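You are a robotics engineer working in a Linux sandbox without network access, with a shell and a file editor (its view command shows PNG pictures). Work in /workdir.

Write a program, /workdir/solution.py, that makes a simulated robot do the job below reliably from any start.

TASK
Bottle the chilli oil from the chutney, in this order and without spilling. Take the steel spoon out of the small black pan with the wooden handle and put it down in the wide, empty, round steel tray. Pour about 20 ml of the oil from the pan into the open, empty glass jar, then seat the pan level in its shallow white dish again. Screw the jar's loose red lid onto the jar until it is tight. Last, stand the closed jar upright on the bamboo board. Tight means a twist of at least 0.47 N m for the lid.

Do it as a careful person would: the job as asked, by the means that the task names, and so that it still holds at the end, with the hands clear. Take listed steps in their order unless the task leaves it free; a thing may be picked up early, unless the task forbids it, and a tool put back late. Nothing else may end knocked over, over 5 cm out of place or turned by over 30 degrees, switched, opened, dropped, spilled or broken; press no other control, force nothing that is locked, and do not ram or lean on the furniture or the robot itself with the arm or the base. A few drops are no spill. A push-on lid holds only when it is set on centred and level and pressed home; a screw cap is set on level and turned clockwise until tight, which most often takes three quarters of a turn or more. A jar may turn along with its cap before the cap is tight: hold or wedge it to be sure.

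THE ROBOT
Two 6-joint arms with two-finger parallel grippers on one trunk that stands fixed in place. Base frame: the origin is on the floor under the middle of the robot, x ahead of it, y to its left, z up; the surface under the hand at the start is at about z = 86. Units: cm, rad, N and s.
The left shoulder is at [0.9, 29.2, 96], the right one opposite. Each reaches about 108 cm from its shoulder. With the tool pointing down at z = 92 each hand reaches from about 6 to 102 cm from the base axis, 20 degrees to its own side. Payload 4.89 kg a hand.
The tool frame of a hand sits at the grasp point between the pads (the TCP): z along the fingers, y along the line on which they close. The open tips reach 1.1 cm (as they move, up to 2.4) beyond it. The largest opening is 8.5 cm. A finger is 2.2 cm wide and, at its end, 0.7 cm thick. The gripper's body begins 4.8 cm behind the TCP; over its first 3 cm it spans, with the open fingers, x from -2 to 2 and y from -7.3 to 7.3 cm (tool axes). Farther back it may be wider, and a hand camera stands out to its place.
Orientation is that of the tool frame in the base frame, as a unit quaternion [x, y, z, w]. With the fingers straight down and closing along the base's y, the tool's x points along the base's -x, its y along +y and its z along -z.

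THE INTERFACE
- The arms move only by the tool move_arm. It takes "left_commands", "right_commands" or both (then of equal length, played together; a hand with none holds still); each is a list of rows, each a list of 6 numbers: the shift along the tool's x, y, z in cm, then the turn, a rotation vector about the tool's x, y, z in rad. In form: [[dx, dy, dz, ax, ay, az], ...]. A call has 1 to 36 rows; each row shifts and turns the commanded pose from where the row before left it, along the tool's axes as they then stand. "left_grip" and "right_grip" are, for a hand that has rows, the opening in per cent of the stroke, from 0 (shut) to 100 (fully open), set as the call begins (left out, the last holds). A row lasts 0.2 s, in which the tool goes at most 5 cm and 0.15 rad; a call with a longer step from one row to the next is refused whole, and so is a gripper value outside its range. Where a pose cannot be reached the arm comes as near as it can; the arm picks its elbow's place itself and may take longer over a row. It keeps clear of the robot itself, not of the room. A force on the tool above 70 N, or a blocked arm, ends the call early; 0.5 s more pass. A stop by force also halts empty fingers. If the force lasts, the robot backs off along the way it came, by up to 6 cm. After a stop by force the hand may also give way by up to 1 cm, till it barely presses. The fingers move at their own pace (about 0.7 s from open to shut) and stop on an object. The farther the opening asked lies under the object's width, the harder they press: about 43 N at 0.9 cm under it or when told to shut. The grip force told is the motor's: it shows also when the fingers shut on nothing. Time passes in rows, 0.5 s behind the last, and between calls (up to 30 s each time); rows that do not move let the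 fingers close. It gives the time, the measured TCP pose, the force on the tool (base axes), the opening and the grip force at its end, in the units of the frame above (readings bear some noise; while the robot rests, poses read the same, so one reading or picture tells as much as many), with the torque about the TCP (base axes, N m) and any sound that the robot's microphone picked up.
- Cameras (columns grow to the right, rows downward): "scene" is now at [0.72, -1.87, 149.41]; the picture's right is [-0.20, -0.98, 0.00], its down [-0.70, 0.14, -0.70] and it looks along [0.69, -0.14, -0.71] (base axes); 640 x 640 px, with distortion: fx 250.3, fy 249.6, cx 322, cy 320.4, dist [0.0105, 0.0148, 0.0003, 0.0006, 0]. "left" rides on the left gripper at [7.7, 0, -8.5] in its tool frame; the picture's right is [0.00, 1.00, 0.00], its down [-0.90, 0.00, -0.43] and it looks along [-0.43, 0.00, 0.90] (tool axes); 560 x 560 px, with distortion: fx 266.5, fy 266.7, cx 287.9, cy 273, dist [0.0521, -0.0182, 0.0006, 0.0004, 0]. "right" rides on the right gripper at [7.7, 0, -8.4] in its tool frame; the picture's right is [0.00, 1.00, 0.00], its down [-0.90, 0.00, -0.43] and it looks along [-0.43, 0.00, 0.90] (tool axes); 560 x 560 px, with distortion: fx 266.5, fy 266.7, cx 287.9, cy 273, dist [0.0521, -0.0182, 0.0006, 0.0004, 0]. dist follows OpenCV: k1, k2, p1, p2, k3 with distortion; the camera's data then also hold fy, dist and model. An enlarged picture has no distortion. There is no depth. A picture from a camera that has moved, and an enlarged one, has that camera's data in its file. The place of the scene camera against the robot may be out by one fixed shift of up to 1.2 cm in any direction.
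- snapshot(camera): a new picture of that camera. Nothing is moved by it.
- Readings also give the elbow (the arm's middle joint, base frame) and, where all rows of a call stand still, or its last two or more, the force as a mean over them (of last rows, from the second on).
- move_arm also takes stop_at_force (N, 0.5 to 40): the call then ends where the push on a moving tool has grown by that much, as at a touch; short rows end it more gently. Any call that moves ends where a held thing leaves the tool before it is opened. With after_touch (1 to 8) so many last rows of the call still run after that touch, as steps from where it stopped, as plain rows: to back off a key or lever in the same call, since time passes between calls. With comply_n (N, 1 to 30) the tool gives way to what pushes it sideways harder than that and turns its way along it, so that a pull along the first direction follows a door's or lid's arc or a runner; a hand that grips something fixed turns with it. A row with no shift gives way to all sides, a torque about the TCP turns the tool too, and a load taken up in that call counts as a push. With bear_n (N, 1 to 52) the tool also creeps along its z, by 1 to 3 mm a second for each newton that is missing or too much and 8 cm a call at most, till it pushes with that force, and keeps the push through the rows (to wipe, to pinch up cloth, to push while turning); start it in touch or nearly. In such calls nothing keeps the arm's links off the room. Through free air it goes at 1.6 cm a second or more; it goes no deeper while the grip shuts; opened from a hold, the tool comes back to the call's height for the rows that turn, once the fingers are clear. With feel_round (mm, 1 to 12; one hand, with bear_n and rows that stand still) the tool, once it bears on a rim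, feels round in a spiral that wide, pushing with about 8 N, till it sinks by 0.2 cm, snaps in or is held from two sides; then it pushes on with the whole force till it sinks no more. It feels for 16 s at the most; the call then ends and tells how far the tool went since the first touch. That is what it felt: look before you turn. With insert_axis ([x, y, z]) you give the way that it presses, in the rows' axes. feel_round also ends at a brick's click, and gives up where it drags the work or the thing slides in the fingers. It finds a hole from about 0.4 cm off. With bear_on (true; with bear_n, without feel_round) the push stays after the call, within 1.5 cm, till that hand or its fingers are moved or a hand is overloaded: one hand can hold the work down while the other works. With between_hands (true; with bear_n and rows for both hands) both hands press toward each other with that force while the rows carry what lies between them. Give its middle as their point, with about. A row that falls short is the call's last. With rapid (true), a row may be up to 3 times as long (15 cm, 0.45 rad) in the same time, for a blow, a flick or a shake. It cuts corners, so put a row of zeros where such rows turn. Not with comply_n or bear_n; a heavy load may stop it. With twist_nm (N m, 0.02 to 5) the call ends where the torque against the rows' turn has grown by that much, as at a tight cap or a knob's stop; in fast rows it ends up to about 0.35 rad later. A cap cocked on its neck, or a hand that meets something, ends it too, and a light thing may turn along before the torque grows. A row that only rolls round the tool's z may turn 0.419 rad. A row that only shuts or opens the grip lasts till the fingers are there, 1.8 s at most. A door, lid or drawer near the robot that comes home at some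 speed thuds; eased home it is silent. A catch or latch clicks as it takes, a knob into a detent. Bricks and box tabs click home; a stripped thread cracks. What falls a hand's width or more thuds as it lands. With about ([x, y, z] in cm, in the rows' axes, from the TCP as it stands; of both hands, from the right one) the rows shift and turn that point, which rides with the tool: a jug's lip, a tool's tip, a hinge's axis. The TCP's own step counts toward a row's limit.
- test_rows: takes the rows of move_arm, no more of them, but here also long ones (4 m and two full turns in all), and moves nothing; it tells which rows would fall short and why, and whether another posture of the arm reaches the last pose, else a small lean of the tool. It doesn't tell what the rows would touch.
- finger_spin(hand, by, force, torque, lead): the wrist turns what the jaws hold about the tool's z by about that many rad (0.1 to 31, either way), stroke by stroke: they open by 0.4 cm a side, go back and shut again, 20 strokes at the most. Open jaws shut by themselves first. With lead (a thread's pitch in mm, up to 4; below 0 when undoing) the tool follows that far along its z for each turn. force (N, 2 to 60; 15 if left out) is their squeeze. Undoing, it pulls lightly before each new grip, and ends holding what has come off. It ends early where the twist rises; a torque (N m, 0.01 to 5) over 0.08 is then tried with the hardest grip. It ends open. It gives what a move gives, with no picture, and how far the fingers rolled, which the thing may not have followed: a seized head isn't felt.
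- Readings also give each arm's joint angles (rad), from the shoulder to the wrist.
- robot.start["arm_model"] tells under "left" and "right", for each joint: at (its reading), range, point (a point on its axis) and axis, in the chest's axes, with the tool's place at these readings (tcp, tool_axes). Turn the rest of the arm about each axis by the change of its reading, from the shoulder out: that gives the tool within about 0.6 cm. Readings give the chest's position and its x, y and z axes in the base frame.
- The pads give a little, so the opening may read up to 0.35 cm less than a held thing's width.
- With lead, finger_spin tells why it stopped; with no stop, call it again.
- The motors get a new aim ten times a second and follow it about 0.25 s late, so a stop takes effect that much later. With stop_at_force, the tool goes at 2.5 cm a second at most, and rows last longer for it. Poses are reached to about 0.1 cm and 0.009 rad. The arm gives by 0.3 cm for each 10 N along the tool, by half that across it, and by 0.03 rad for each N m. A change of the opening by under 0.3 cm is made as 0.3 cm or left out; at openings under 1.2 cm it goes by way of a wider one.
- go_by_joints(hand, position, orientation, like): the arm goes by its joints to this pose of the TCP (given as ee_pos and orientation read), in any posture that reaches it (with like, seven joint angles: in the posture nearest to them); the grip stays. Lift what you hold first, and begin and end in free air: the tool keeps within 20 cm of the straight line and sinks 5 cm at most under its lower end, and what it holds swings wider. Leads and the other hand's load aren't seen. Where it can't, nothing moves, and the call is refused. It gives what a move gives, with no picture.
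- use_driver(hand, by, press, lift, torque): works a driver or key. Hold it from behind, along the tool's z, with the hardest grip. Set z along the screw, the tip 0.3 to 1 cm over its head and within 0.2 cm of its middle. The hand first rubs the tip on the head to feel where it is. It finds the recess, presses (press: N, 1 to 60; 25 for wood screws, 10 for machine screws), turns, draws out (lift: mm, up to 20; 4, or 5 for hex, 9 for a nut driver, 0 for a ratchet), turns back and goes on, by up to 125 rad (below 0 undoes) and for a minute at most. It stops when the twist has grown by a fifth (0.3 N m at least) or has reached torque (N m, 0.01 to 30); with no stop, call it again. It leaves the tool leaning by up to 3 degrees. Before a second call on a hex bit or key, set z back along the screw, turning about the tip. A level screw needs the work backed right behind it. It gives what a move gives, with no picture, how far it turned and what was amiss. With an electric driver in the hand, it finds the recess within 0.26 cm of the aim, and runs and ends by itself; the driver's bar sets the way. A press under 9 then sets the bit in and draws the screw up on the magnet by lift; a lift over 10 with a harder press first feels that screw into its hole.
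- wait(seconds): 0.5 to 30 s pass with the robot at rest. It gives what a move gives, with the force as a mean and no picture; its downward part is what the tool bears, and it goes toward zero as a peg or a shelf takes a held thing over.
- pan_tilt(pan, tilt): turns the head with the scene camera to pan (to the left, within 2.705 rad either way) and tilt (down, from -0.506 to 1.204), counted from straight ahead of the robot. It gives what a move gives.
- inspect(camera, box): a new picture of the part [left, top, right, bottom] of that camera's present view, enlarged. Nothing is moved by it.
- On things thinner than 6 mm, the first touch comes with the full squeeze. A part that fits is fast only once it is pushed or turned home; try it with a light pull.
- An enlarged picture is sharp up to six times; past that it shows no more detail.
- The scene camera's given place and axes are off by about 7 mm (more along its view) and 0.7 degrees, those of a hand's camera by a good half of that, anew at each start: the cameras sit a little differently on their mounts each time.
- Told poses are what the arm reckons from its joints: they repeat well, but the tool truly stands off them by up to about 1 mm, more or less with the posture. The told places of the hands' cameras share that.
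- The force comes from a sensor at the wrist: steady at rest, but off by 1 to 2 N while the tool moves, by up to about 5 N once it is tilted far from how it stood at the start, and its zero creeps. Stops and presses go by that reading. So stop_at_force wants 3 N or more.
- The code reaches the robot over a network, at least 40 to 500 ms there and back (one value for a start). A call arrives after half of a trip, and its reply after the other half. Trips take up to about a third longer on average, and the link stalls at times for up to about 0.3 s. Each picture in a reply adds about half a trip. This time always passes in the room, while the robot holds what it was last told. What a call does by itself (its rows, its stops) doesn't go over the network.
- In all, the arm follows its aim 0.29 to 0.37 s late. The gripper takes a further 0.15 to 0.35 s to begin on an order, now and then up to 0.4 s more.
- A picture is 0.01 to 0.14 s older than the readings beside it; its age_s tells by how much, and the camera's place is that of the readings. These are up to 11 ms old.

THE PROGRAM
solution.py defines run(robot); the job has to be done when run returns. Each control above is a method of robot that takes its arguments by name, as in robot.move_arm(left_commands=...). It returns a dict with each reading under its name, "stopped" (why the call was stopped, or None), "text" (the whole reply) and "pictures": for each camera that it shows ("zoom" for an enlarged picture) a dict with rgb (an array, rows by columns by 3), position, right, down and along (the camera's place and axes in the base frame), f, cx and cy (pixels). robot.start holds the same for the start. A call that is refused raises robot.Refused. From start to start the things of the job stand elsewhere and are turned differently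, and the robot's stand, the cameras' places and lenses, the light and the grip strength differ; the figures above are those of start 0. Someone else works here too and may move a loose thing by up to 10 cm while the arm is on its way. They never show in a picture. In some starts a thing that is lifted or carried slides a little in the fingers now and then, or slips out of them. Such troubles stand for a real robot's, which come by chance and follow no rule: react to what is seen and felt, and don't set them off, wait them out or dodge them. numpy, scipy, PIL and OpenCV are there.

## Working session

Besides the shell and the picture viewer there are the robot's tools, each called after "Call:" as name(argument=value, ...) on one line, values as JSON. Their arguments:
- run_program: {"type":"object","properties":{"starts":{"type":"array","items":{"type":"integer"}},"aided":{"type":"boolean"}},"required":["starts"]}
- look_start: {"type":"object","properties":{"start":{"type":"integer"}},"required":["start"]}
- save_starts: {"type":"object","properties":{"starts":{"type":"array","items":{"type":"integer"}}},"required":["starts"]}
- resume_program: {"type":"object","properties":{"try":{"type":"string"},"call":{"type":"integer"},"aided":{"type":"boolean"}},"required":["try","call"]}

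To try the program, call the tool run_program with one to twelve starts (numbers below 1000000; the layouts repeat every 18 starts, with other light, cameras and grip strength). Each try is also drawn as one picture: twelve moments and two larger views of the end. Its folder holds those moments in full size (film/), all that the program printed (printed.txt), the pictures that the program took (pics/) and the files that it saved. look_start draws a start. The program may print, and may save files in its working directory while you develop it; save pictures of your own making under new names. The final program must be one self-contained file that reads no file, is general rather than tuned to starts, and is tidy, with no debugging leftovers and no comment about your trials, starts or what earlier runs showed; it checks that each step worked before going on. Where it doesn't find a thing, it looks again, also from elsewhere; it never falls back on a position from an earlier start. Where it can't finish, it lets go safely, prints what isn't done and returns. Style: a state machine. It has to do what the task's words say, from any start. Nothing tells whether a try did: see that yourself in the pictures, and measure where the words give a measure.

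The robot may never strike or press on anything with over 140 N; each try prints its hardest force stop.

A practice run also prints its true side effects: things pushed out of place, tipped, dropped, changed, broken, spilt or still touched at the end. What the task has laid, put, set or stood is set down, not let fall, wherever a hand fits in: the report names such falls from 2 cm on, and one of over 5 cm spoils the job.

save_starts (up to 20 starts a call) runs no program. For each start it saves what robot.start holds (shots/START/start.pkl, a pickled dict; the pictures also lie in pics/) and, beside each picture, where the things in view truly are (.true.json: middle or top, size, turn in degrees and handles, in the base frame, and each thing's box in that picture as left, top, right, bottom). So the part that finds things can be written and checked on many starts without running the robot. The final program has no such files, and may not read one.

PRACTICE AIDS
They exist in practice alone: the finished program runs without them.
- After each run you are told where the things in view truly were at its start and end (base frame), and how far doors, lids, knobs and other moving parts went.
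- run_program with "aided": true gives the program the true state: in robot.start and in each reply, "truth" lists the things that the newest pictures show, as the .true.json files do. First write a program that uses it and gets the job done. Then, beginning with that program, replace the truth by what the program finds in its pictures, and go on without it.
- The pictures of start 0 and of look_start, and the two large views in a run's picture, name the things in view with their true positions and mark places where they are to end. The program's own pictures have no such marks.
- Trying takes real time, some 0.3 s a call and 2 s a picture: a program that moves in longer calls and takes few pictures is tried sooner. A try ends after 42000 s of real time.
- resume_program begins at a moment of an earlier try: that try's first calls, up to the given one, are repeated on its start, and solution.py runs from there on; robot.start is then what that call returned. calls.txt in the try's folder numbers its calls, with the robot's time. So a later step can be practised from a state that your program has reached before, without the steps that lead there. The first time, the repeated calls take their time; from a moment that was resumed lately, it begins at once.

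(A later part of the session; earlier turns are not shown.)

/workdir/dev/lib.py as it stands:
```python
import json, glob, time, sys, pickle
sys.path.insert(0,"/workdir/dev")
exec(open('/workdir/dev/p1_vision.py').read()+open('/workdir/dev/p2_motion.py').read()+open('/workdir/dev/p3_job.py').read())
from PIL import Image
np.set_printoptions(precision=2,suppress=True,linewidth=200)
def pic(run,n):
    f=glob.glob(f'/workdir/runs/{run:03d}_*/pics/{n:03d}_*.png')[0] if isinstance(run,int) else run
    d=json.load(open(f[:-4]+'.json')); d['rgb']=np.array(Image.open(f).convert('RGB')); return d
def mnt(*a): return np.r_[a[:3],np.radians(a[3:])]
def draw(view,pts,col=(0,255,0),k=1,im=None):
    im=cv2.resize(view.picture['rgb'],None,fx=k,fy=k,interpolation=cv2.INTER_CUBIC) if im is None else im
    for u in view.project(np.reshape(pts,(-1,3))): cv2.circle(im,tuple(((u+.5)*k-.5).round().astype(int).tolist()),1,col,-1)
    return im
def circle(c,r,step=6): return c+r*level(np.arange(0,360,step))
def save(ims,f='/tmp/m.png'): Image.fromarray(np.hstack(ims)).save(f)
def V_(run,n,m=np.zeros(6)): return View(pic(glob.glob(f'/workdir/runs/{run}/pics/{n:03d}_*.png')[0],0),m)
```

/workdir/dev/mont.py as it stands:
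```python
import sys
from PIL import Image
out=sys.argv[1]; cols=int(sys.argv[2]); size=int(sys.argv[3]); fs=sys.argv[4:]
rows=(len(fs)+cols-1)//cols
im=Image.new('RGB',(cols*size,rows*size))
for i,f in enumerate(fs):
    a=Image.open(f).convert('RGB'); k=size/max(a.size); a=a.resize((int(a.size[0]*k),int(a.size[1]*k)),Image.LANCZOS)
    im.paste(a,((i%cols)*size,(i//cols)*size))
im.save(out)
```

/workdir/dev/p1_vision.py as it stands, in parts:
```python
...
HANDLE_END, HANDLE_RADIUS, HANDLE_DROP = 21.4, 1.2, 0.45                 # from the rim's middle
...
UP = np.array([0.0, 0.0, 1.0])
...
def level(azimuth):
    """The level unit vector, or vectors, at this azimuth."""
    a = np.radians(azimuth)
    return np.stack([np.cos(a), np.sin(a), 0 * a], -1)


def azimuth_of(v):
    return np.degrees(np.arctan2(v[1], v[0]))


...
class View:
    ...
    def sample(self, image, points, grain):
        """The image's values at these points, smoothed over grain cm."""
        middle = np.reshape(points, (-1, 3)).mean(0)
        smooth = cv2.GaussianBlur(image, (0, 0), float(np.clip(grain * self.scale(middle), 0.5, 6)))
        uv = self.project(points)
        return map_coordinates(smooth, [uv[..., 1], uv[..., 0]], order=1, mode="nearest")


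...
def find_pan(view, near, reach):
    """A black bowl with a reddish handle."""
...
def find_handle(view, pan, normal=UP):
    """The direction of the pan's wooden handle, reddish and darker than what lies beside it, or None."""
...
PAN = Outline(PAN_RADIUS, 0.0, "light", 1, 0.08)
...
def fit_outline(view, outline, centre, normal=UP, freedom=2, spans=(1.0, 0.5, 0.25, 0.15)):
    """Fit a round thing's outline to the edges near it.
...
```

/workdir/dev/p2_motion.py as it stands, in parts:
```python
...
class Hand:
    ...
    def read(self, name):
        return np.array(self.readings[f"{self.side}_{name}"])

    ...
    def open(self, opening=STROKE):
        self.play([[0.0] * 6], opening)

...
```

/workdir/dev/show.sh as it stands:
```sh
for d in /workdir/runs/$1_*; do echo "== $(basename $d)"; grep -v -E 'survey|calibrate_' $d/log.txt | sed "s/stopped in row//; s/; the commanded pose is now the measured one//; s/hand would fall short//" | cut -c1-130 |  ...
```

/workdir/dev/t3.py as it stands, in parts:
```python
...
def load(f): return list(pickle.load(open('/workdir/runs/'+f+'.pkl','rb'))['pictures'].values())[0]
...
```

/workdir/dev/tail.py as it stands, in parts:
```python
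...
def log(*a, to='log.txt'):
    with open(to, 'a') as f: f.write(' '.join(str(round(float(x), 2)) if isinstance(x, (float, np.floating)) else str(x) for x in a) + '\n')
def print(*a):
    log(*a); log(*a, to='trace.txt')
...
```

```bash
cd /workdir/dev; sh show.sh 015 2500; ls /workdir/runs/015_start5 /workdir/runs/015_start5/pics; grep -n -A60 'take_pan' /workdir/runs/015_start5/trace.txt | cut -c1-220 | head -90
```

```text
== 015_start0
 57 take_spoon| 74 lay_spoon| the tray has moved| 82 lay_spoon| 95 turn_wrist| it found no way there; nothing moved| 100 turn_wrist| 106 take_pan| 120 watch_jar| 132 pour| 20 ml of oil are in the jar| 210 seat_pan| 223 check_pan| 228 choose_stand| 232 take_lid| 245 set_lid| 259 check_lid| 261 hold_jar| 278 screw_lid| 335 tighten_lid| the lid took 0.73 N m after 261 degrees| 348 stand_jar| 364 check_jar|The job is done.|
== 015_start5
 57 take_spoon| 77 lay_spoon| 93 turn_wrist| 102 take_pan| the pan is not firm in the hand| 114 take_pan| 128 watch_jar| 140 pour| TEXT 96 ['t: 142.4', ' 9 (right hand): the held thing left the tool']| the right hand stopped: 9 (right hand): the held thing left the tool| 142 pour| 142 take_pan| the pan is not in sight| 145 take_pan| the pan is not in sight| 158 take_pan| the pan is not in sight| 168 take_pan| the pan is not in sight|Not done: about 20 ml of oil in the jar; pan level in its dish; lid tight; jar on the board|
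== 015_start7
 56 take_spoon| 75 lay_spoon| 92 turn_wrist| 101 take_pan| 115 watch_jar| 126 pour| 20 ml of oil are in the jar| 200 seat_pan| 213 check_pan| 218 choose_stand| 222 take_lid| 236 set_lid| 248 check_lid| 251 hold_jar| 267 screw_lid| 323 tighten_lid| the lid took 0.69 N m after 260 degrees| 336 stand_jar| 354 check_jar|The job is done.|
/workdir/runs/015_start5:
calls.txt
film
film.png
log.txt
pics
printed.txt
solution.py
state_000_survey.pkl
state_006_calibrate_left.pkl
state_024_calibrate_right.pkl
state_040_take_spoon.pkl
state_052_lay_spoon.pkl
state_061_turn_wrist.pkl
state_064_take_pan.pkl
state_074_take_pan.pkl
state_086_watch_jar.pkl
state_094_pour.pkl
state_096_pour.pkl
state_096_take_pan.pkl
state_105_take_pan.pkl
state_114_take_pan.pkl
state_123_take_pan.pkl
trace.txt

/workdir/runs/015_start5/pics:
000_left.json
000_left.png
000_right.json
000_right.png
000_scene.json
000_scene.png
007_scene.json
007_scene.png
010_left.json
010_left.png
013_left.json
013_left.png
014_zoom.json
014_zoom.png
016_left.json
016_left.png
017_zoom.json
017_zoom.png
020_left.json
020_left.png
021_zoom.json
021_zoom.png
024_left.json
024_left.png
025_zoom.json
025_zoom.png
032_right.json
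032_right.png
035_right.json
035_right.png
036_zoom.json
036_zoom.png
038_right.json
038_right.png
039_zoom.json
039_zoom.png
042_right.json
042_right.png
043_zoom.json
043_zoom.png
046_right.json
046_right.png
047_zoom.json
047_zoom.png
052_right.json
052_right.png
057_right.json
057_right.png
067_right.json
067_right.png
069_right.json
069_right.png
074_right.json
074_right.png
082_right.json
082_right.png
084_right.json
084_right.png
088_right.json
088_right.png
090_right.json
090_right.png
093_right.json
093_right.png
096_right.json
096_right.png
099_right.json
099_right.png
102_right.json
102_right.png
104_right.json
104_right.png
106_right.json
106_right.png
110_left.json
110_left.png
114_left.json
114_left.png
119_right.json
119_right.png
126_scene.json
126_scene.png
129_right.json
129_right.png
136_scene.json
136_scene.png
139_right.json
139_right.png
146_scene.json
146_scene.png
149_right.json
149_right.png
68:  102 s  take_pan
69-       places {'pan': [82.6, -0.1, 94.3], 'jar': [40.7, 18.2, 93.3], 'lid': [52.0, 22.8, 87.5], 'tray': [46.5, -28.2, 87.6], 'spoon': [83.4, -10.1, 97.4]} tilt 24.0
70-       66 105.4 R 11 [ 72.02  -5.54 100.16] F [-0.6  1.  -1.1] Tz -0.13 w 4.72 0.0 
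71-       fit_outline pan 2 [82.43 -0.17 94.25] d [0.1  0.16 0.  ] tilt 0.0 share 1.0
72-       fit_outline pan 3 [82.46 -0.15 94.18] d [ 0.03  0.02 -0.07] tilt 0.0 share 1.0
73-       find_handle 203.75
74-       68 107.2 R 2 [71.55 -4.98 98.14] F [-0.3  1.1 -1.3] Tz -0.13 w 4.72 0.0 
75-       fit_outline pan 2 [82.43 -0.18 94.18] d [0.21 0.22 0.  ] tilt 0.0 share 1.0
76-       fit_outline pan 3 [82.45 -0.17 94.14] d [ 0.03  0.01 -0.04] tilt 0.0 share 1.0
77-       70 110.7 R 7 [71.55 -4.97 93.08] F [-0.5  1.  -1.1] Tz -0.12 w 4.72 0.1 
78-       71 112.4 R 1 [71.54 -4.97 93.09] F [-0.5  1.5 -1.2] Tz -0.17 w 2.32 29.5 
79-       fit_outline pan 5 [82.46 -0.18 94.05] d [-0.   -0.03 -0.14] tilt 0.13 share 1.0
80-       73 114.4 R 3 [71.56 -5.02 94.86] F [-0.5  1.2 -1.8] Tz -0.14 w 2.4 0.0 
81-       fit_outline pan 5 [82.22 -0.35 94.09] d [-0.22 -0.2  -1.8 ] tilt 0.25 share 1.0
82-         the pan is not firm in the hand
83:  114 s  take_pan
84-       places {'pan': [82.5, -0.2, 94.1], 'jar': [40.7, 18.2, 93.3], 'lid': [52.0, 22.8, 87.5], 'tray': [46.5, -28.2, 87.6], 'spoon': [83.4, -10.1, 97.4], 'dish': [82.5, -0.2, 90.6]} tilt 24.0
85-       76 116.8 R 4 [71.53 -4.91 99.79] F [-0.2  1.  -1. ] Tz -0.11 w 4.72 0.1 
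86-       fit_outline pan 2 [82.16 -0.23 94.  ] d [-0.03  0.16  0.  ] tilt 0.0 share 0.75
87-       fit_outline pan 3 [82.06 -0.23 94.19] d [-0.1   0.    0.19] tilt 0.0 share 1.0
88-       find_handle 206.25
89-       78 118.5 R 1 [71.4  -5.49 98.09] F [-0.6  1.3 -0.9] Tz -0.15 w 4.72 0.1 
90-       fit_outline pan 2 [82.01 -0.26 94.19] d [-0.05  0.22  0.  ] tilt 0.0 share 1.0
91-       fit_outline pan 3 [82.03 -0.25 94.15] d [ 0.02  0.01 -0.04] tilt 0.0 share 1.0
92-       80 121.8 R 7 [71.42 -5.54 93.17] F [ 0.2  1.5 -0.6] Tz -0.13 w 4.72 0.1 
93-       81 124.2 R 1 [71.42 -5.55 93.17] F [ 0.   1.5 -0.7] Tz -0.15 w 2.32 29.4 
94-       fit_outline pan 5 [82.04 -0.25 94.05] d [-0.02 -0.02 -0.14] tilt 0.11 share 0.99
95-       83 126.5 R 3 [71.36 -5.55 94.72] F [-0.1  1.1 -5.8] Tz -0.12 w 2.32 30.0 
96-       fit_outline pan 5 [82.03 -0.27 95.31] d [ 0.04 -0.01 -0.31] tilt 1.47 share 1.0
97-       85 128.4 R 3 [71.36 -5.55 96.8 ] F [-0.1  1.2 -5.6] Tz -0.14 w 2.32 29.6 
98-       fit_outline pan 5 [82.   -0.28 97.66] d [-0.   -0.01 -0.06] tilt 0.13 share 1.0
99-  128 s  watch_jar
100-       places {'pan': [82.0, -0.2, 94.1], 'jar': [40.7, 18.2, 93.3], 'lid': [52.0, 22.8, 87.5], 'tray': [46.5, -28.2, 87.6], 'spoon': [83.4, -10.1, 97.4], 'dish': [82.5, -0.2, 90.6]} tilt 24.0
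101-       87 130.9 R 4 [ 71.67  -4.88 101.35] F [-0.6  1.1 -5.8] Tz -0.17 w 2.32 29.8 
102-       fit_outline pan 5 [ 82.53  -0.02 102.19] d [ 0.02  0.04 -0.01] tilt 0.14 share 1.0
103-       90 134.2 L 8 [ 40.7   24.22 106.29] F [ 0.4 -1.4  0.7] Tz -0.01 w 8.52 0.1 
104-       fit_outline ring 2 [40.72 18.18 93.27] d [ 0.03 -0.02  0.  ] tilt 0.0 share 1.0
105-       93 137.1 L 6 [42.39 27.69 95.01] F [ 1.7 -2.3  1.3] Tz -0.23 w 8.52 0.0 
106-       94 139.6 L 6 [42.45 27.69 90.91] F [ 1.2 -2.   0.4] Tz -0.17 w 8.52 0.1 
107-  140 s  pour
108-       places {'pan': [82.0, -0.2, 94.1], 'jar': [40.7, 18.2, 93.3], 'lid': [52.0, 22.8, 87.5], 'tray': [46.5, -28.2, 87.6], 'spoon': [83.4, -10.1, 97.4], 'dish': [82.5, -0.2, 90.6]} tilt 24.0
109-       96 142.4 R 17 [ 57.85  -0.43 101.27] F [ 0.  -0.1 -1.6] Tz 0.01 w 0.0 22.8 stopped in row 9 (right hand): the held thing left the tool; the commanded 
110-   TEXT 96 ['t: 142.4', 'stopped in row 9 (right hand): the held thing left the tool; the commanded pose is now the measured one']
111-         the right hand stopped: stopped in row 9 (right hand): the held thing left the tool; the commanded pose is now the measured one
112-  142 s  pour
113-       places {'pan': [82.0, -0.2, 94.1], 'jar': [40.7, 18.2, 93.3], 'lid': [52.0, 22.8, 87.5], 'tray': [46.5, -28.2, 87.6], 'spoon': [83.4, -10.1, 97.4], 'dish': [82.5, -0.2, 90.6]} tilt 24.0
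114:  142 s  take_pan
115-       places {'pan': [82.0, -0.2, 94.1], 'jar': [40.7, 18.2, 93.3], 'lid': [52.0, 22.8, 87.5], 'tray': [46.5, -28.2, 87.6], 'spoon': [83.4, -10.1, 97.4], 'dish': [82.5, -0.2, 90.6]} tilt 24.0
116-       98 144.7 R 5 [55.9   2.36 99.93] F [-0.1  1.1 -1.4] Tz -0.12 w 4.72 0.0 
117-       fit_outline pan 2 [52.3  -4.24 94.  ] d [-0.32  0.39  0.  ] tilt 0.0 share 0.0
118-       fit_outline pan 3 [52.35 -4.33 93.9 ] d [ 0.05 -0.09 -0.1 ] tilt 0.0 share 0.0
119-         the pan is not in sight
120:  145 s  take_pan
121-       101 148.9 L 12 [ 35.93  39.99 117.98] F [-0.1 -0.5  0. ] Tz 0.0 w 8.52 0.1 
122-       103 152.3 R 11 [ 54.92 -32.   112.07] F [ 0.1  2.  -1.4] Tz -0.19 w 4.72 0.0 
123-       places {'pan': [67.1, 4.6, 94.0], 'jar': [40.7, 18.2, 93.3], 'lid': [52.0, 22.8, 87.5], 'tray': [46.5, -28.2, 87.6], 'spoon': [83.4, -10.1, 97.4], 'dish': [82.5, -0.2, 90.6]} tilt 24.0
124-       107 157.6 R 11 [56.48 -0.72 99.73] F [-0.5  1.5 -1.5] Tz -0.16 w 4.72 0.1 
125-       fit_outline pan 2 [52.7  -7.56 94.  ] d [-0.42  0.32  0.  ] tilt 0.0 share 0.0
126-       fit_outline pan 3 [52.43 -6.33 95.62] d [-0.27  1.23  1.62] tilt 0.0 share 0.11
127-         the pan is not in sight
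128:  158 s  take_pan
129-       110 159.6 L 1 [ 36.05  39.98 117.99] F [-0.6 -0.2  0.3] Tz -0.01 w 8.52 0.0 
130-       112 162.9 R 11 [ 54.92 -32.03 111.89] F [-0.6  2.  -1.8] Tz -0.24 w 4.72 0.0 
131-       places {'pan': [67.1, 4.6, 94.0], 'jar': [40.7, 18.2, 93.3], 'lid': [52.0, 22.8, 87.5], 'tray': [46.5, -28.2, 87.6], 'spoon': [83.4, -10.1, 97.4], 'dish': [82.5, -0.2, 90.6]} tilt 24.0
132-       116 168.2 R 11 [56.56 -0.66 99.77] F [-0.3  1.4 -1.3] Tz -0.14 w 4.72 0.1 
133-       fit_outline pan 2 [52.89 -7.23 94.  ] d [-0.22  0.65  0.  ] tilt 0.0 share 0.07
134-       fit_outline pan 3 [52.94 -7.37 93.85] d [ 0.05 -0.14 -0.15] tilt 0.0 share 0.0
135-         the pan is not in sight
136:  168 s  take_pan
137-       119 170.2 L 1 [ 36.03  40.02 117.96] F [ 0.  -0.3  0.3] Tz 0.01 w 8.52 0.0 
138-       121 173.5 R 11 [ 54.87 -31.97 112.1 ] F [ 0.1  2.2 -1.9] Tz -0.22 w 4.72 0.2 
139-       places {'pan': [67.4, 4.6, 94.0], 'jar': [40.7, 18.2, 93.3], 'lid': [52.0, 22.8, 87.5], 'tray': [46.5, -28.2, 87.6], 'spoon': [83.4, -10.1, 97.4], 'dish': [82.5, -0.2, 90.6]} tilt 24.0
140-       125 178.9 R 11 [56.59 -0.7  99.82] F [-0.7  1.2 -1.2] Tz -0.13 w 4.72 0.0 
141-       fit_outline pan 2 [52.84 -7.42 94.  ] d [-0.53  0.46  0.  ] tilt 0.0 share 0.09
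142-       fit_outline pan 3 [52.54 -6.04 95.97] d [-0.29  1.39  1.97] tilt 0.0 share 0.0
143-         the pan is not in sight
144-       128 180.8 L 1 [ 36.04  39.99 117.98] F [-0.5 -0.8  0.6] Tz -0.01 w 8.52 0.0 
145-       130 184.2 R 11 [ 55.14 -32.02 111.92] F [-0.2  1.5 -1.4] Tz -0.17 w 4.72 0.1 
146-Not done: about 20 ml of oil in the jar; pan level in its dish; lid tight; jar on the board
```

```bash
cd /workdir/dev; sed -n 330,372p p3_job.py; cat /workdir/runs/015_start5/printed.txt | tail -30
```

```text
    def hover_pan(self):
        """Hold the pan level above its seat; gives the view from there."""
        self.level_pan()
        hover = raised(self.seat, 8)
        self.carry_pan(at_least(self.pan, hover.place[2]), hover)
        return self.watch_pan()

    def take_pan(self):
        hand = self.right
        if not self.holds_pan:
            if self.pan_in_hand is not None:
                self.places["pan"], self.pan_in_hand = at_height(self.pan.place, PAN_RIM), None
            self.note_handle(self.close_in(hand, "pan", lambda pan: raised(self.handle_grip(pan), 7), opening=4.7))
            lying = Pose(self.places["pan"], axes(UP, -level(self.handle)))
            if self.seat is None:
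                self.seat, self.places["dish"] = lying, at_height(lying.place, DISH_RIM)
            grip = self.handle_grip(lying.place)
            hand.go(raised(grip, 5), pace=STEADY)
            self.confirm(hand, "pan")
            hand.go(grip, pace=GENTLE, stop_at_force=8)
            hand.shut()
            self.note_pan(lying.place, UP)
            self.watch_pan()
            for height in 1.5, 3.5:
                self.carry_pan(raised(lying, height), pace=GENTLE)
                self.watch_pan()
        return "seat_pan" if self.poured else "watch_jar"

    def side_view(self, jar, azimuth):
        """The left hand's pose with its camera low beside the jar."""
        tool = aim(azimuth, 130)
        return Pose(at_height(jar, COUNTER + 6.5) + level(azimuth) * 21 - tool @ LENS, tool)

    def watch_jar(self):
        hand = self.left
        if not self.holds_pan:
            return "take_pan"
        self.hover_pan()
        self.close_in(hand, "jar", lambda jar: Pose(jar + level(90) * 6 + UP * 13, aim(90, 105)))
        jar = self.places["jar"]
        for azimuth in 80, 60, 100, 40, 120:
            pose = self.side_view(jar, azimuth)
            if apart(jar + level(azimuth) * 6, self.places["lid"]) > 6 and hand.can_go(*hand.way_to(pose)):
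```

```bash
cd /workdir/dev; R=/workdir/runs; python3 mont.py /tmp/m.png 3 520 $R/014_start2/pics/090_right.png $R/015_start5/pics/082_right.png $R/015_start7/pics/084_right.png $R/015_start5/pics/119_right.png $R/015_start5/pics/126_scene.png $R/015_start5/pics/106_right.png
```

```text
(no output)
```

View /tmp/m.png

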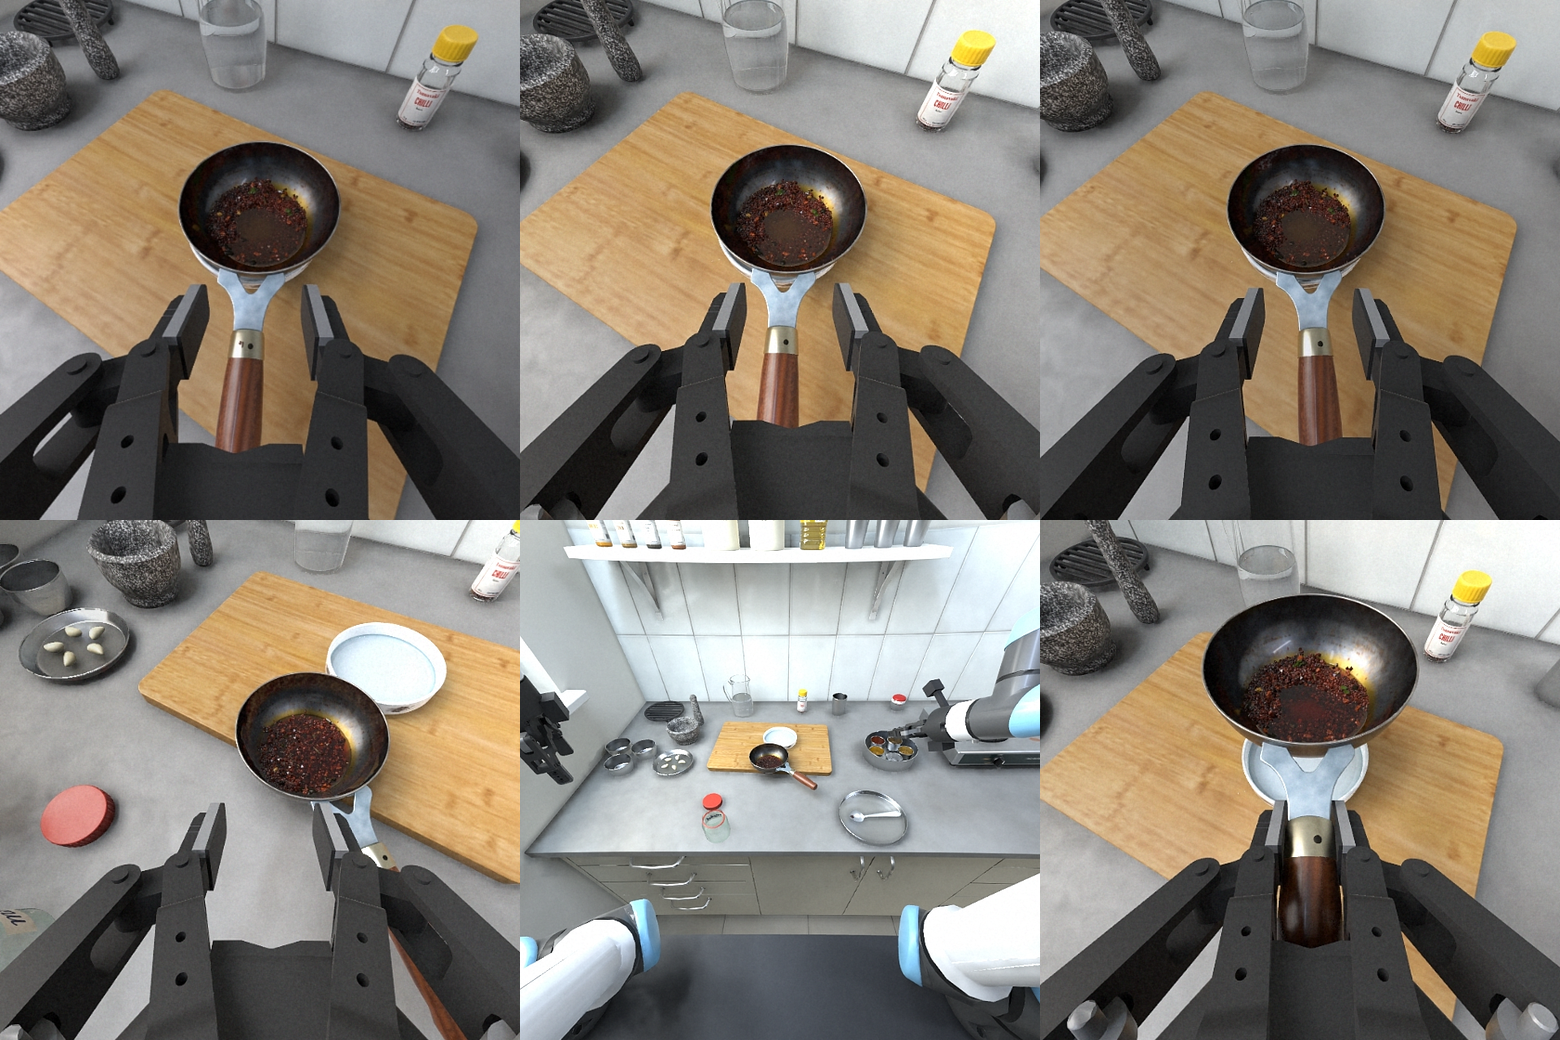

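```bash
cd /workdir/dev; cat > t6.py <<'EOF'
exec(open('lib.py').read())
import pickle
def rich(v):
    if isinstance(v, tuple) and v and isinstance(v[0], str) and v[0] == 'NT': return globals()[v[1]](*[rich(x) for x in v[2]])
    if isinstance(v, dict): return {k: rich(x) for k, x in v.items()}
    return v
def st(run,name): return rich(pickle.load(open(sorted(glob.glob(f'/workdir/runs/{run}/state_*_{name}.pkl'))[0],'rb')))
ims=[]
for run,n in ('014_start2',90),('015_start5',82),('015_start7',84):
    d=st(run,'take_pan'); v=V_(run,n,d['hands']['right']['mount'])
    c=find_pan(v,d['places']['pan'],14); c=fit_outline(v,PAN,c).centre; c=fit_outline(v,PAN,c,freedom=3).centre
    h=find_handle(v,c); print(run,c,azimuth_of(h)%360,d['handle'])
    az=d['handle']
    off=np.arange(-2.5,2.5,.05); r=np.arange(7,17,.05)
    P=c+level(az)*r[:,None,None]+level(az+90)*off[None,:,None]-UP*HANDLE_DROP
    im=np.stack([v.sample(v.rgb[...,k],P,0.01) for k in range(3)],-1).astype(np.uint8)
    im=cv2.resize(im,None,fx=4,fy=4); im[:,200]=(0,255,0)
    ims.append(im)
    print(np.log(im[480:680,::8,1].mean(0)+25).round(1))
save(ims)
EOF
python3 t6.py
```

```text
014_start2 [82.56 -0.38 94.22] 203.74999999999997 207.25
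[5.1 5.1 5.1 5.1 5.1 4.9 4.7 4.6 4.7 4.9 5.  5.1 5.1 5.  4.9 4.7 4.5 4.5 4.4 4.4 4.3 4.3 4.3 4.4 4.4 5.6 4.3 4.2 4.2 4.3 4.8 4.9 4.9 4.9 4.9 4.9 4.9 4.9 4.9 4.9 4.9 4.9 4.9 4.9 4.9 4.8 4.8 4.8 4.8
 4.8]
015_start5 [82.47 -0.15 94.18] 203.99999999999997 206.75
[5.3 5.3 5.3 5.3 5.3 5.3 5.2 5.  4.7 4.7 4.9 5.1 5.2 5.2 5.3 5.2 5.  4.9 4.7 4.6 4.6 4.6 4.5 4.4 4.4 5.6 4.5 4.4 4.4 4.4 4.4 4.6 5.  5.1 5.1 5.1 5.1 5.1 5.1 5.1 5.1 5.1 5.1 5.1 5.  5.  5.  5.  5.
 5. ]
015_start7 [77.11  0.19 94.13] 209.25 206.5
[5.1 5.1 5.1 5.1 5.1 5.1 5.1 5.1 5.1 5.1 5.1 5.1 5.1 5.1 5.1 5.1 5.1 5.1 5.1 5.1 5.  4.6 4.4 4.5 4.6 5.6 4.9 4.9 4.9 4.8 4.7 4.6 4.4 4.3 4.4 4.4 4.3 4.3 4.3 4.4 4.4 4.4 4.3 4.3 4.3 4.6 4.8 4.9 4.9
 4.9]
```

View /tmp/m.png

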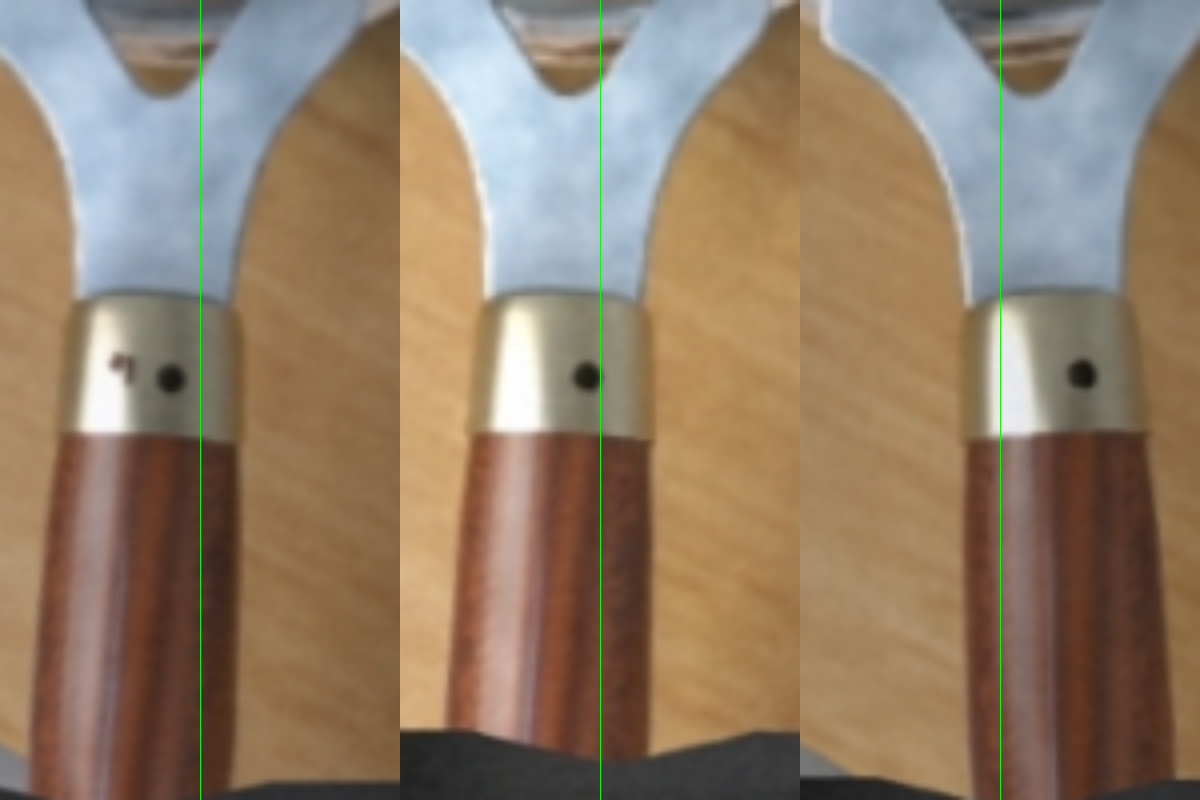

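```bash
cd /workdir/dev; cat >> lib.py <<'EOF'
def rich(v):
    if isinstance(v, tuple) and v and isinstance(v[0], str) and v[0] == 'NT': return globals()[v[1]](*[rich(x) for x in v[2]])
    if isinstance(v, dict): return {k: rich(x) for k, x in v.items()}
    return v
def st(run,name,i=0): return rich(pickle.load(open(sorted(glob.glob(f'/workdir/runs/{run}/state_*_{name}.pkl'))[i],'rb')))
EOF
cat > t6.py <<'EOF'
exec(open('lib.py').read())
ims=[]
for run in '014_start2','015_start5','015_start7':
  d=st(run,'take_pan')
  s=run.split('start')[1]
  for f in glob.glob(f'/workdir/shots/{s}/pics/*scene.true.json'):
      t=json.load(open(f)); print([x for x in (t if isinstance(t,list) else t.values()) if 'pan' in str(x)][:1])
  ns=[int(f[-13:-10]) for f in sorted(glob.glob(f'/workdir/runs/{run}/pics/*_right.png'))]
  for n in [n for n in ns if 48<n<62][:2]:
    v=V_(run,n,d['hands']['right']['mount'])
    c=find_pan(v,d['places']['pan'],14)
    if c is None: continue
    c=fit_outline(v,PAN,c).centre; c=fit_outline(v,PAN,c,freedom=3).centre
    h=find_handle(v,c); print(run,n,c,h is not None and azimuth_of(h)%360,d['handle'])
    az=d['handle']
    off=np.arange(-2.5,2.5,.05); r=np.arange(7,22,.05)
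    P=c+level(az)*r[:,None,None]+level(az+90)*off[None,:,None]-UP*HANDLE_DROP
    im=np.stack([v.sample(v.rgb[...,k],P,0.01) for k in range(3)],-1).astype(np.uint8)
    im=cv2.resize(im,None,fx=2,fy=2); im[:,100]=(0,255,0)
    ims.append(im)
save(ims)
EOF
python3 t6.py; ls /workdir/runs/015_start7; grep -A14 ' take_spoon' /workdir/runs/015_start7/trace.txt | cut -c1-200
```

```text
[[{'name': 'steel spoon', 'centre': [82.7, -5.1, 93.0], 'size': [16.5, 3.7, 4.8], 'yaw': -84.0, 'tilt': 16, 'foot_top_z': [88.5, 97.6], 'box': [277, 268, 310, 290]}, {'name': 'spice tin lid', 'centre': [45.6, -28.0, 86.8], 'size': [19.9, 19.9, 1.6], 'yaw': 83.0, 'tilt': 0, 'foot_top_z': [86.0, 87.6], 'box': [346, 334, 413, 389]}, {'name': 'tempering pan', 'centre': [76.2, -1.9, 91.7], 'size': [17.6, 26.5, 6.2], 'yaw': -90.0, 'tilt': 0, 'foot_top_z': [88.6, 94.8], 'handles': [[67.6, -7.7, 93.5]], 'box': [260, 270, 314, 313]}, {'name': 'chutney jar', 'centre': [56.1, -10.1, 90.4], 'size': [7.2, 7.2, 8.8], 'yaw': 21.0, 'tilt': 0, 'foot_top_z': [86.0, 94.8], 'box': [304, 317, 327, 350]}, {'name': 'dish', 'top': [82.4, 0.3, 88.6], 'size': [9.4, 9.4], 'yaw': -90.0}, {'name': 'bamboo board', 'centre': [81.3, 3.5, 86.9], 'size': [46.0, 31.0, 1.8], 'yaw': -94.0, 'tilt': 0, 'foot_top_z': [86.0, 87.8], 'box': [202, 272, 335, 331]}, {'name': 'lid', 'centre': [52.0, 22.0, 86.7], 'size': [6.1, 6.1, 1.5], 'yaw': -90.0, 'tilt': 0, 'foot_top_z': [86.0, 87.5], 'box': [200, 355, 223, 374]}]]
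014_start2 54 [82.38 -0.17 94.24] 207.24999999999997 207.25
014_start2 57 [82.34 -0.2  94.13] 207.24999999999997 207.25
[[{'name': 'steel spoon', 'centre': [82.7, -5.1, 93.0], 'size': [16.5, 3.7, 4.8], 'yaw': -84.0, 'tilt': 16, 'foot_top_z': [88.5, 97.6], 'box': [259, 230, 298, 259]}, {'name': 'spice tin lid', 'centre': [46.3, -28.5, 86.8], 'size': [19.9, 19.9, 1.6], 'yaw': 123.0, 'tilt': 0, 'foot_top_z': [86.0, 87.6], 'box': [346, 306, 424, 369]}, {'name': 'tempering pan', 'centre': [76.2, -1.9, 91.7], 'size': [17.6, 26.5, 6.2], 'yaw': -90.0, 'tilt': 0, 'foot_top_z': [88.6, 94.8], 'handles': [[67.6, -7.7, 93.5]], 'box': [237, 234, 304, 286]}, {'name': 'chutney jar', 'centre': [40.7, 18.1, 90.4], 'size': [7.2, 7.2, 8.8], 'yaw': 110.0, 'tilt': 0, 'foot_top_z': [86.0, 94.8], 'box': [172, 357, 214, 402]}, {'name': 'dish', 'top': [82.4, 0.3, 88.6], 'size': [9.4, 9.4], 'yaw': -90.0}, {'name': 'bamboo board', 'centre': [81.3, 3.5, 86.9], 'size': [46.0, 31.0, 1.8], 'yaw': -94.0, 'tilt': 0, 'foot_top_z': [86.0, 87.8], 'box': [169, 235, 330, 312]}, {'name': 'lid', 'centre': [52.0, 22.0, 86.7], 'size': [6.1, 6.1, 1.5], 'yaw': -90.0, 'tilt': 0, 'foot_top_z': [86.0, 87.5], 'box': [171, 339, 198, 362]}, {'name': 'garlic clove', 'centre': [68.2, 39.2, 87.0], 'size': [2.7, 1.5, 1.1], 'yaw': -142.0, 'tilt': 0, 'foot_top_z': [86.4, 87.5], 'box': [120, 312, 128, 318]}, {'name': 'garlic clove', 'centre': [71.4, 37.3, 87.0], 'size': [2.7, 1.5, 1.1], 'yaw': -90.0, 'tilt': 0, 'foot_top_z': [86.4, 87.5], 'box': [129, 303, 140, 308]}, {'name': 'garlic clove', 'centre': [68.8, 42.9, 87.0], 'size': [2.7, 1.5, 1.1], 'yaw': 126.0, 'tilt': 0, 'foot_top_z': [86.4, 87.5], 'box': [105, 311, 116, 317]}, {'name': 'small steel plate', 'centre': [71.0, 40.5, 86.8], 'size': [14.4, 14.0, 1.6], 'yaw': -90.0,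 'tilt': 0, 'foot_top_z': [86.0, 87.6], 'box': [91, 289, 149, 327]}, {'name': 'garlic clove', 'centre': [74.0, 39.9, 87.0], 'size': [2.7, 1.5, 1.1], 'yaw': 2.0, 'tilt': 0, 'foot_top_z': [86.4, 87.5], 'box': [124, 297, 129, 304]}, {'name': 'garlic clove', 'centre': [72.5, 43.0, 87.0], 'size': [2.7, 1.5, 1.1], 'yaw': 94.0, 'tilt': 0, 'foot_top_z': [86.4, 87.5], 'box': [108, 303, 119, 308]}]]
015_start5 52 [82.28 -0.08 94.21] 206.75000000000003 206.75
015_start5 57 [82.59 -0.08 94.25] 206.75000000000003 206.75
[[{'name': 'steel spoon', 'centre': [77.7, -5.0, 93.0], 'size': [16.5, 3.7, 4.8], 'yaw': -84.0, 'tilt': 16, 'foot_top_z': [88.5, 97.6], 'box': [334, 218, 375, 241]}, {'name': 'spice tin lid', 'centre': [41.0, -16.4, 86.8], 'size': [19.9, 19.9, 1.6], 'yaw': 114.0, 'tilt': 0, 'foot_top_z': [86.0, 87.6], 'box': [356, 300, 428, 361]}, {'name': 'tempering pan', 'centre': [71.2, -1.9, 91.7], 'size': [17.6, 26.5, 6.2], 'yaw': -90.0, 'tilt': 0, 'foot_top_z': [88.6, 94.8], 'handles': [[62.6, -7.7, 93.5]], 'box': [317, 217, 371, 270]}, {'name': 'chutney jar', 'centre': [34.1, 3.0, 90.4], 'size': [7.2, 7.2, 8.8], 'yaw': -87.0, 'tilt': 0, 'foot_top_z': [86.0, 94.8], 'box': [308, 323, 336, 358]}, {'name': 'dish', 'top': [77.4, 0.3, 88.6], 'size': [9.4, 9.4], 'yaw': -90.0}, {'name': 'bamboo board', 'centre': [76.3, 3.5, 86.9], 'size': [46.0, 31.0, 1.8], 'yaw': -94.0, 'tilt': 0, 'foot_top_z': [86.0, 87.8], 'box': [256, 218, 392, 284]}, {'name': 'lid', 'centre': [47.0, 22.0, 86.7], 'size': [6.1, 6.1, 1.5], 'yaw': -90.0, 'tilt': 0, 'foot_top_z': [86.0, 87.5], 'box': [252, 298, 273, 317]}, {'name': 'garlic clove', 'centre': [63.2, 39.2, 87.0], 'size': [2.7, 1.5, 1.1], 'yaw': -142.0, 'tilt': 0, 'foot_top_z': [86.4, 87.5], 'box': [219, 266, 225, 271]}, {'name': 'garlic clove', 'centre':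 [66.4, 37.3, 87.0], 'size': [2.7, 1.5, 1.1], 'yaw': -90.0, 'tilt': 0, 'foot_top_z': [86.4, 87.5], 'box': [226, 260, 233, 264]}, {'name': 'garlic clove', 'centre': [63.8, 42.9, 87.0], 'size': [2.7, 1.5, 1.1], 'yaw': 126.0, 'tilt': 0, 'foot_top_z': [86.4, 87.5], 'box': [208, 264, 216, 269]}, {'name': 'small steel plate', 'centre': [66.0, 40.5, 86.8], 'size': [14.4, 14.0, 1.6], 'yaw': -90.0, 'tilt': 0, 'foot_top_z': [86.0, 87.6], 'box': [198, 248, 242, 277]}, {'name': 'garlic clove', 'centre': [69.0, 39.9, 87.0], 'size': [2.7, 1.5, 1.1], 'yaw': 2.0, 'tilt': 0, 'foot_top_z': [86.4, 87.5], 'box': [222, 254, 227, 260]}, {'name': 'garlic clove', 'centre': [67.5, 43.1, 87.0], 'size': [2.7, 1.5, 1.1], 'yaw': 94.0, 'tilt': 0, 'foot_top_z': [86.4, 87.5], 'box': [212, 258, 219, 262]}]]
015_start7 51 [77.17 -0.08 94.16] 206.75000000000003 206.5
015_start7 56 [77.41 -0.06 94.15] 206.49999999999997 206.5
calls.txt
film
film.png
log.txt
pics
printed.txt
solution.py
state_000_survey.pkl
state_006_calibrate_left.pkl
state_024_calibrate_right.pkl
state_040_take_spoon.pkl
state_052_lay_spoon.pkl
state_064_turn_wrist.pkl
state_067_take_pan.pkl
state_079_watch_jar.pkl
state_087_pour.pkl
state_149_seat_pan.pkl
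state_156_check_pan.pkl
state_160_choose_stand.pkl
state_163_take_lid.pkl
state_174_set_lid.pkl
state_182_check_lid.pkl
state_185_hold_jar.pkl
state_194_screw_lid.pkl
state_217_tighten_lid.pkl
state_227_stand_jar.pkl
state_235_check_jar.pkl
trace.txt
   56 s  take_spoon
       places {'pan': [78.2, -1.0, 94.0], 'jar': [33.9, 3.3, 93.3], 'lid': [46.8, 21.8, 87.5], 'tray': [41.0, -17.8, 87.6]} tilt 24.0
       42 59.8 R 11 [ 68.24  -5.   108.91] F [-0.1 -0.4 -0.6] Tz -0.02 w 3.84 0.0 
       fit_outline pan 2 [77.26 -0.02 94.  ] d [0.26 0.23 0.  ] tilt 0.0 share 0.82
       fit_outline pan 3 [77.17 -0.08 94.16] d [-0.09 -0.06  0.16] tilt 0.0 share 0.83
       find_handle 206.5
       find_spoke 277.5 -0.4 1.69
       46 65.2 R 17 [ 78.47 -13.7  103.28] F [ 0.1 -0.3 -1.2] Tz -0.02 w 3.84 0.1 
       fit_outline pan 2 [77.41 -0.07 94.16] d [-0.01 -0.24  0.  ] tilt 0.0 share 0.97
       fit_outline pan 3 [77.41 -0.06 94.15] d [-0.    0.01 -0.01] tilt 0.0 share 0.97
       find_spoke 275.5 -0.2 2.74
       49 67.1 R 2 [ 78.46 -12.43 101.08] F [ 0.1 -0.8 -1.2] Tz -0.01 w 3.84 0.1 
       50 69.8 R 6 [ 78.15 -10.02  97.29] F [ 0.2 -0.7 -0.9] Tz -0.01 w 3.84 0.2 
       51 72.0 R 1 [ 78.15 -10.02  97.3 ] F [ 0.  -0.6 -0.4] Tz -0.02 w 1.55 24.2 
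       52 74.7 R 9 [ 78.18 -10.03 104.28] F [ 0.5 -0.5 -1.4] Tz -0.01 w 1.55 24.6 
```

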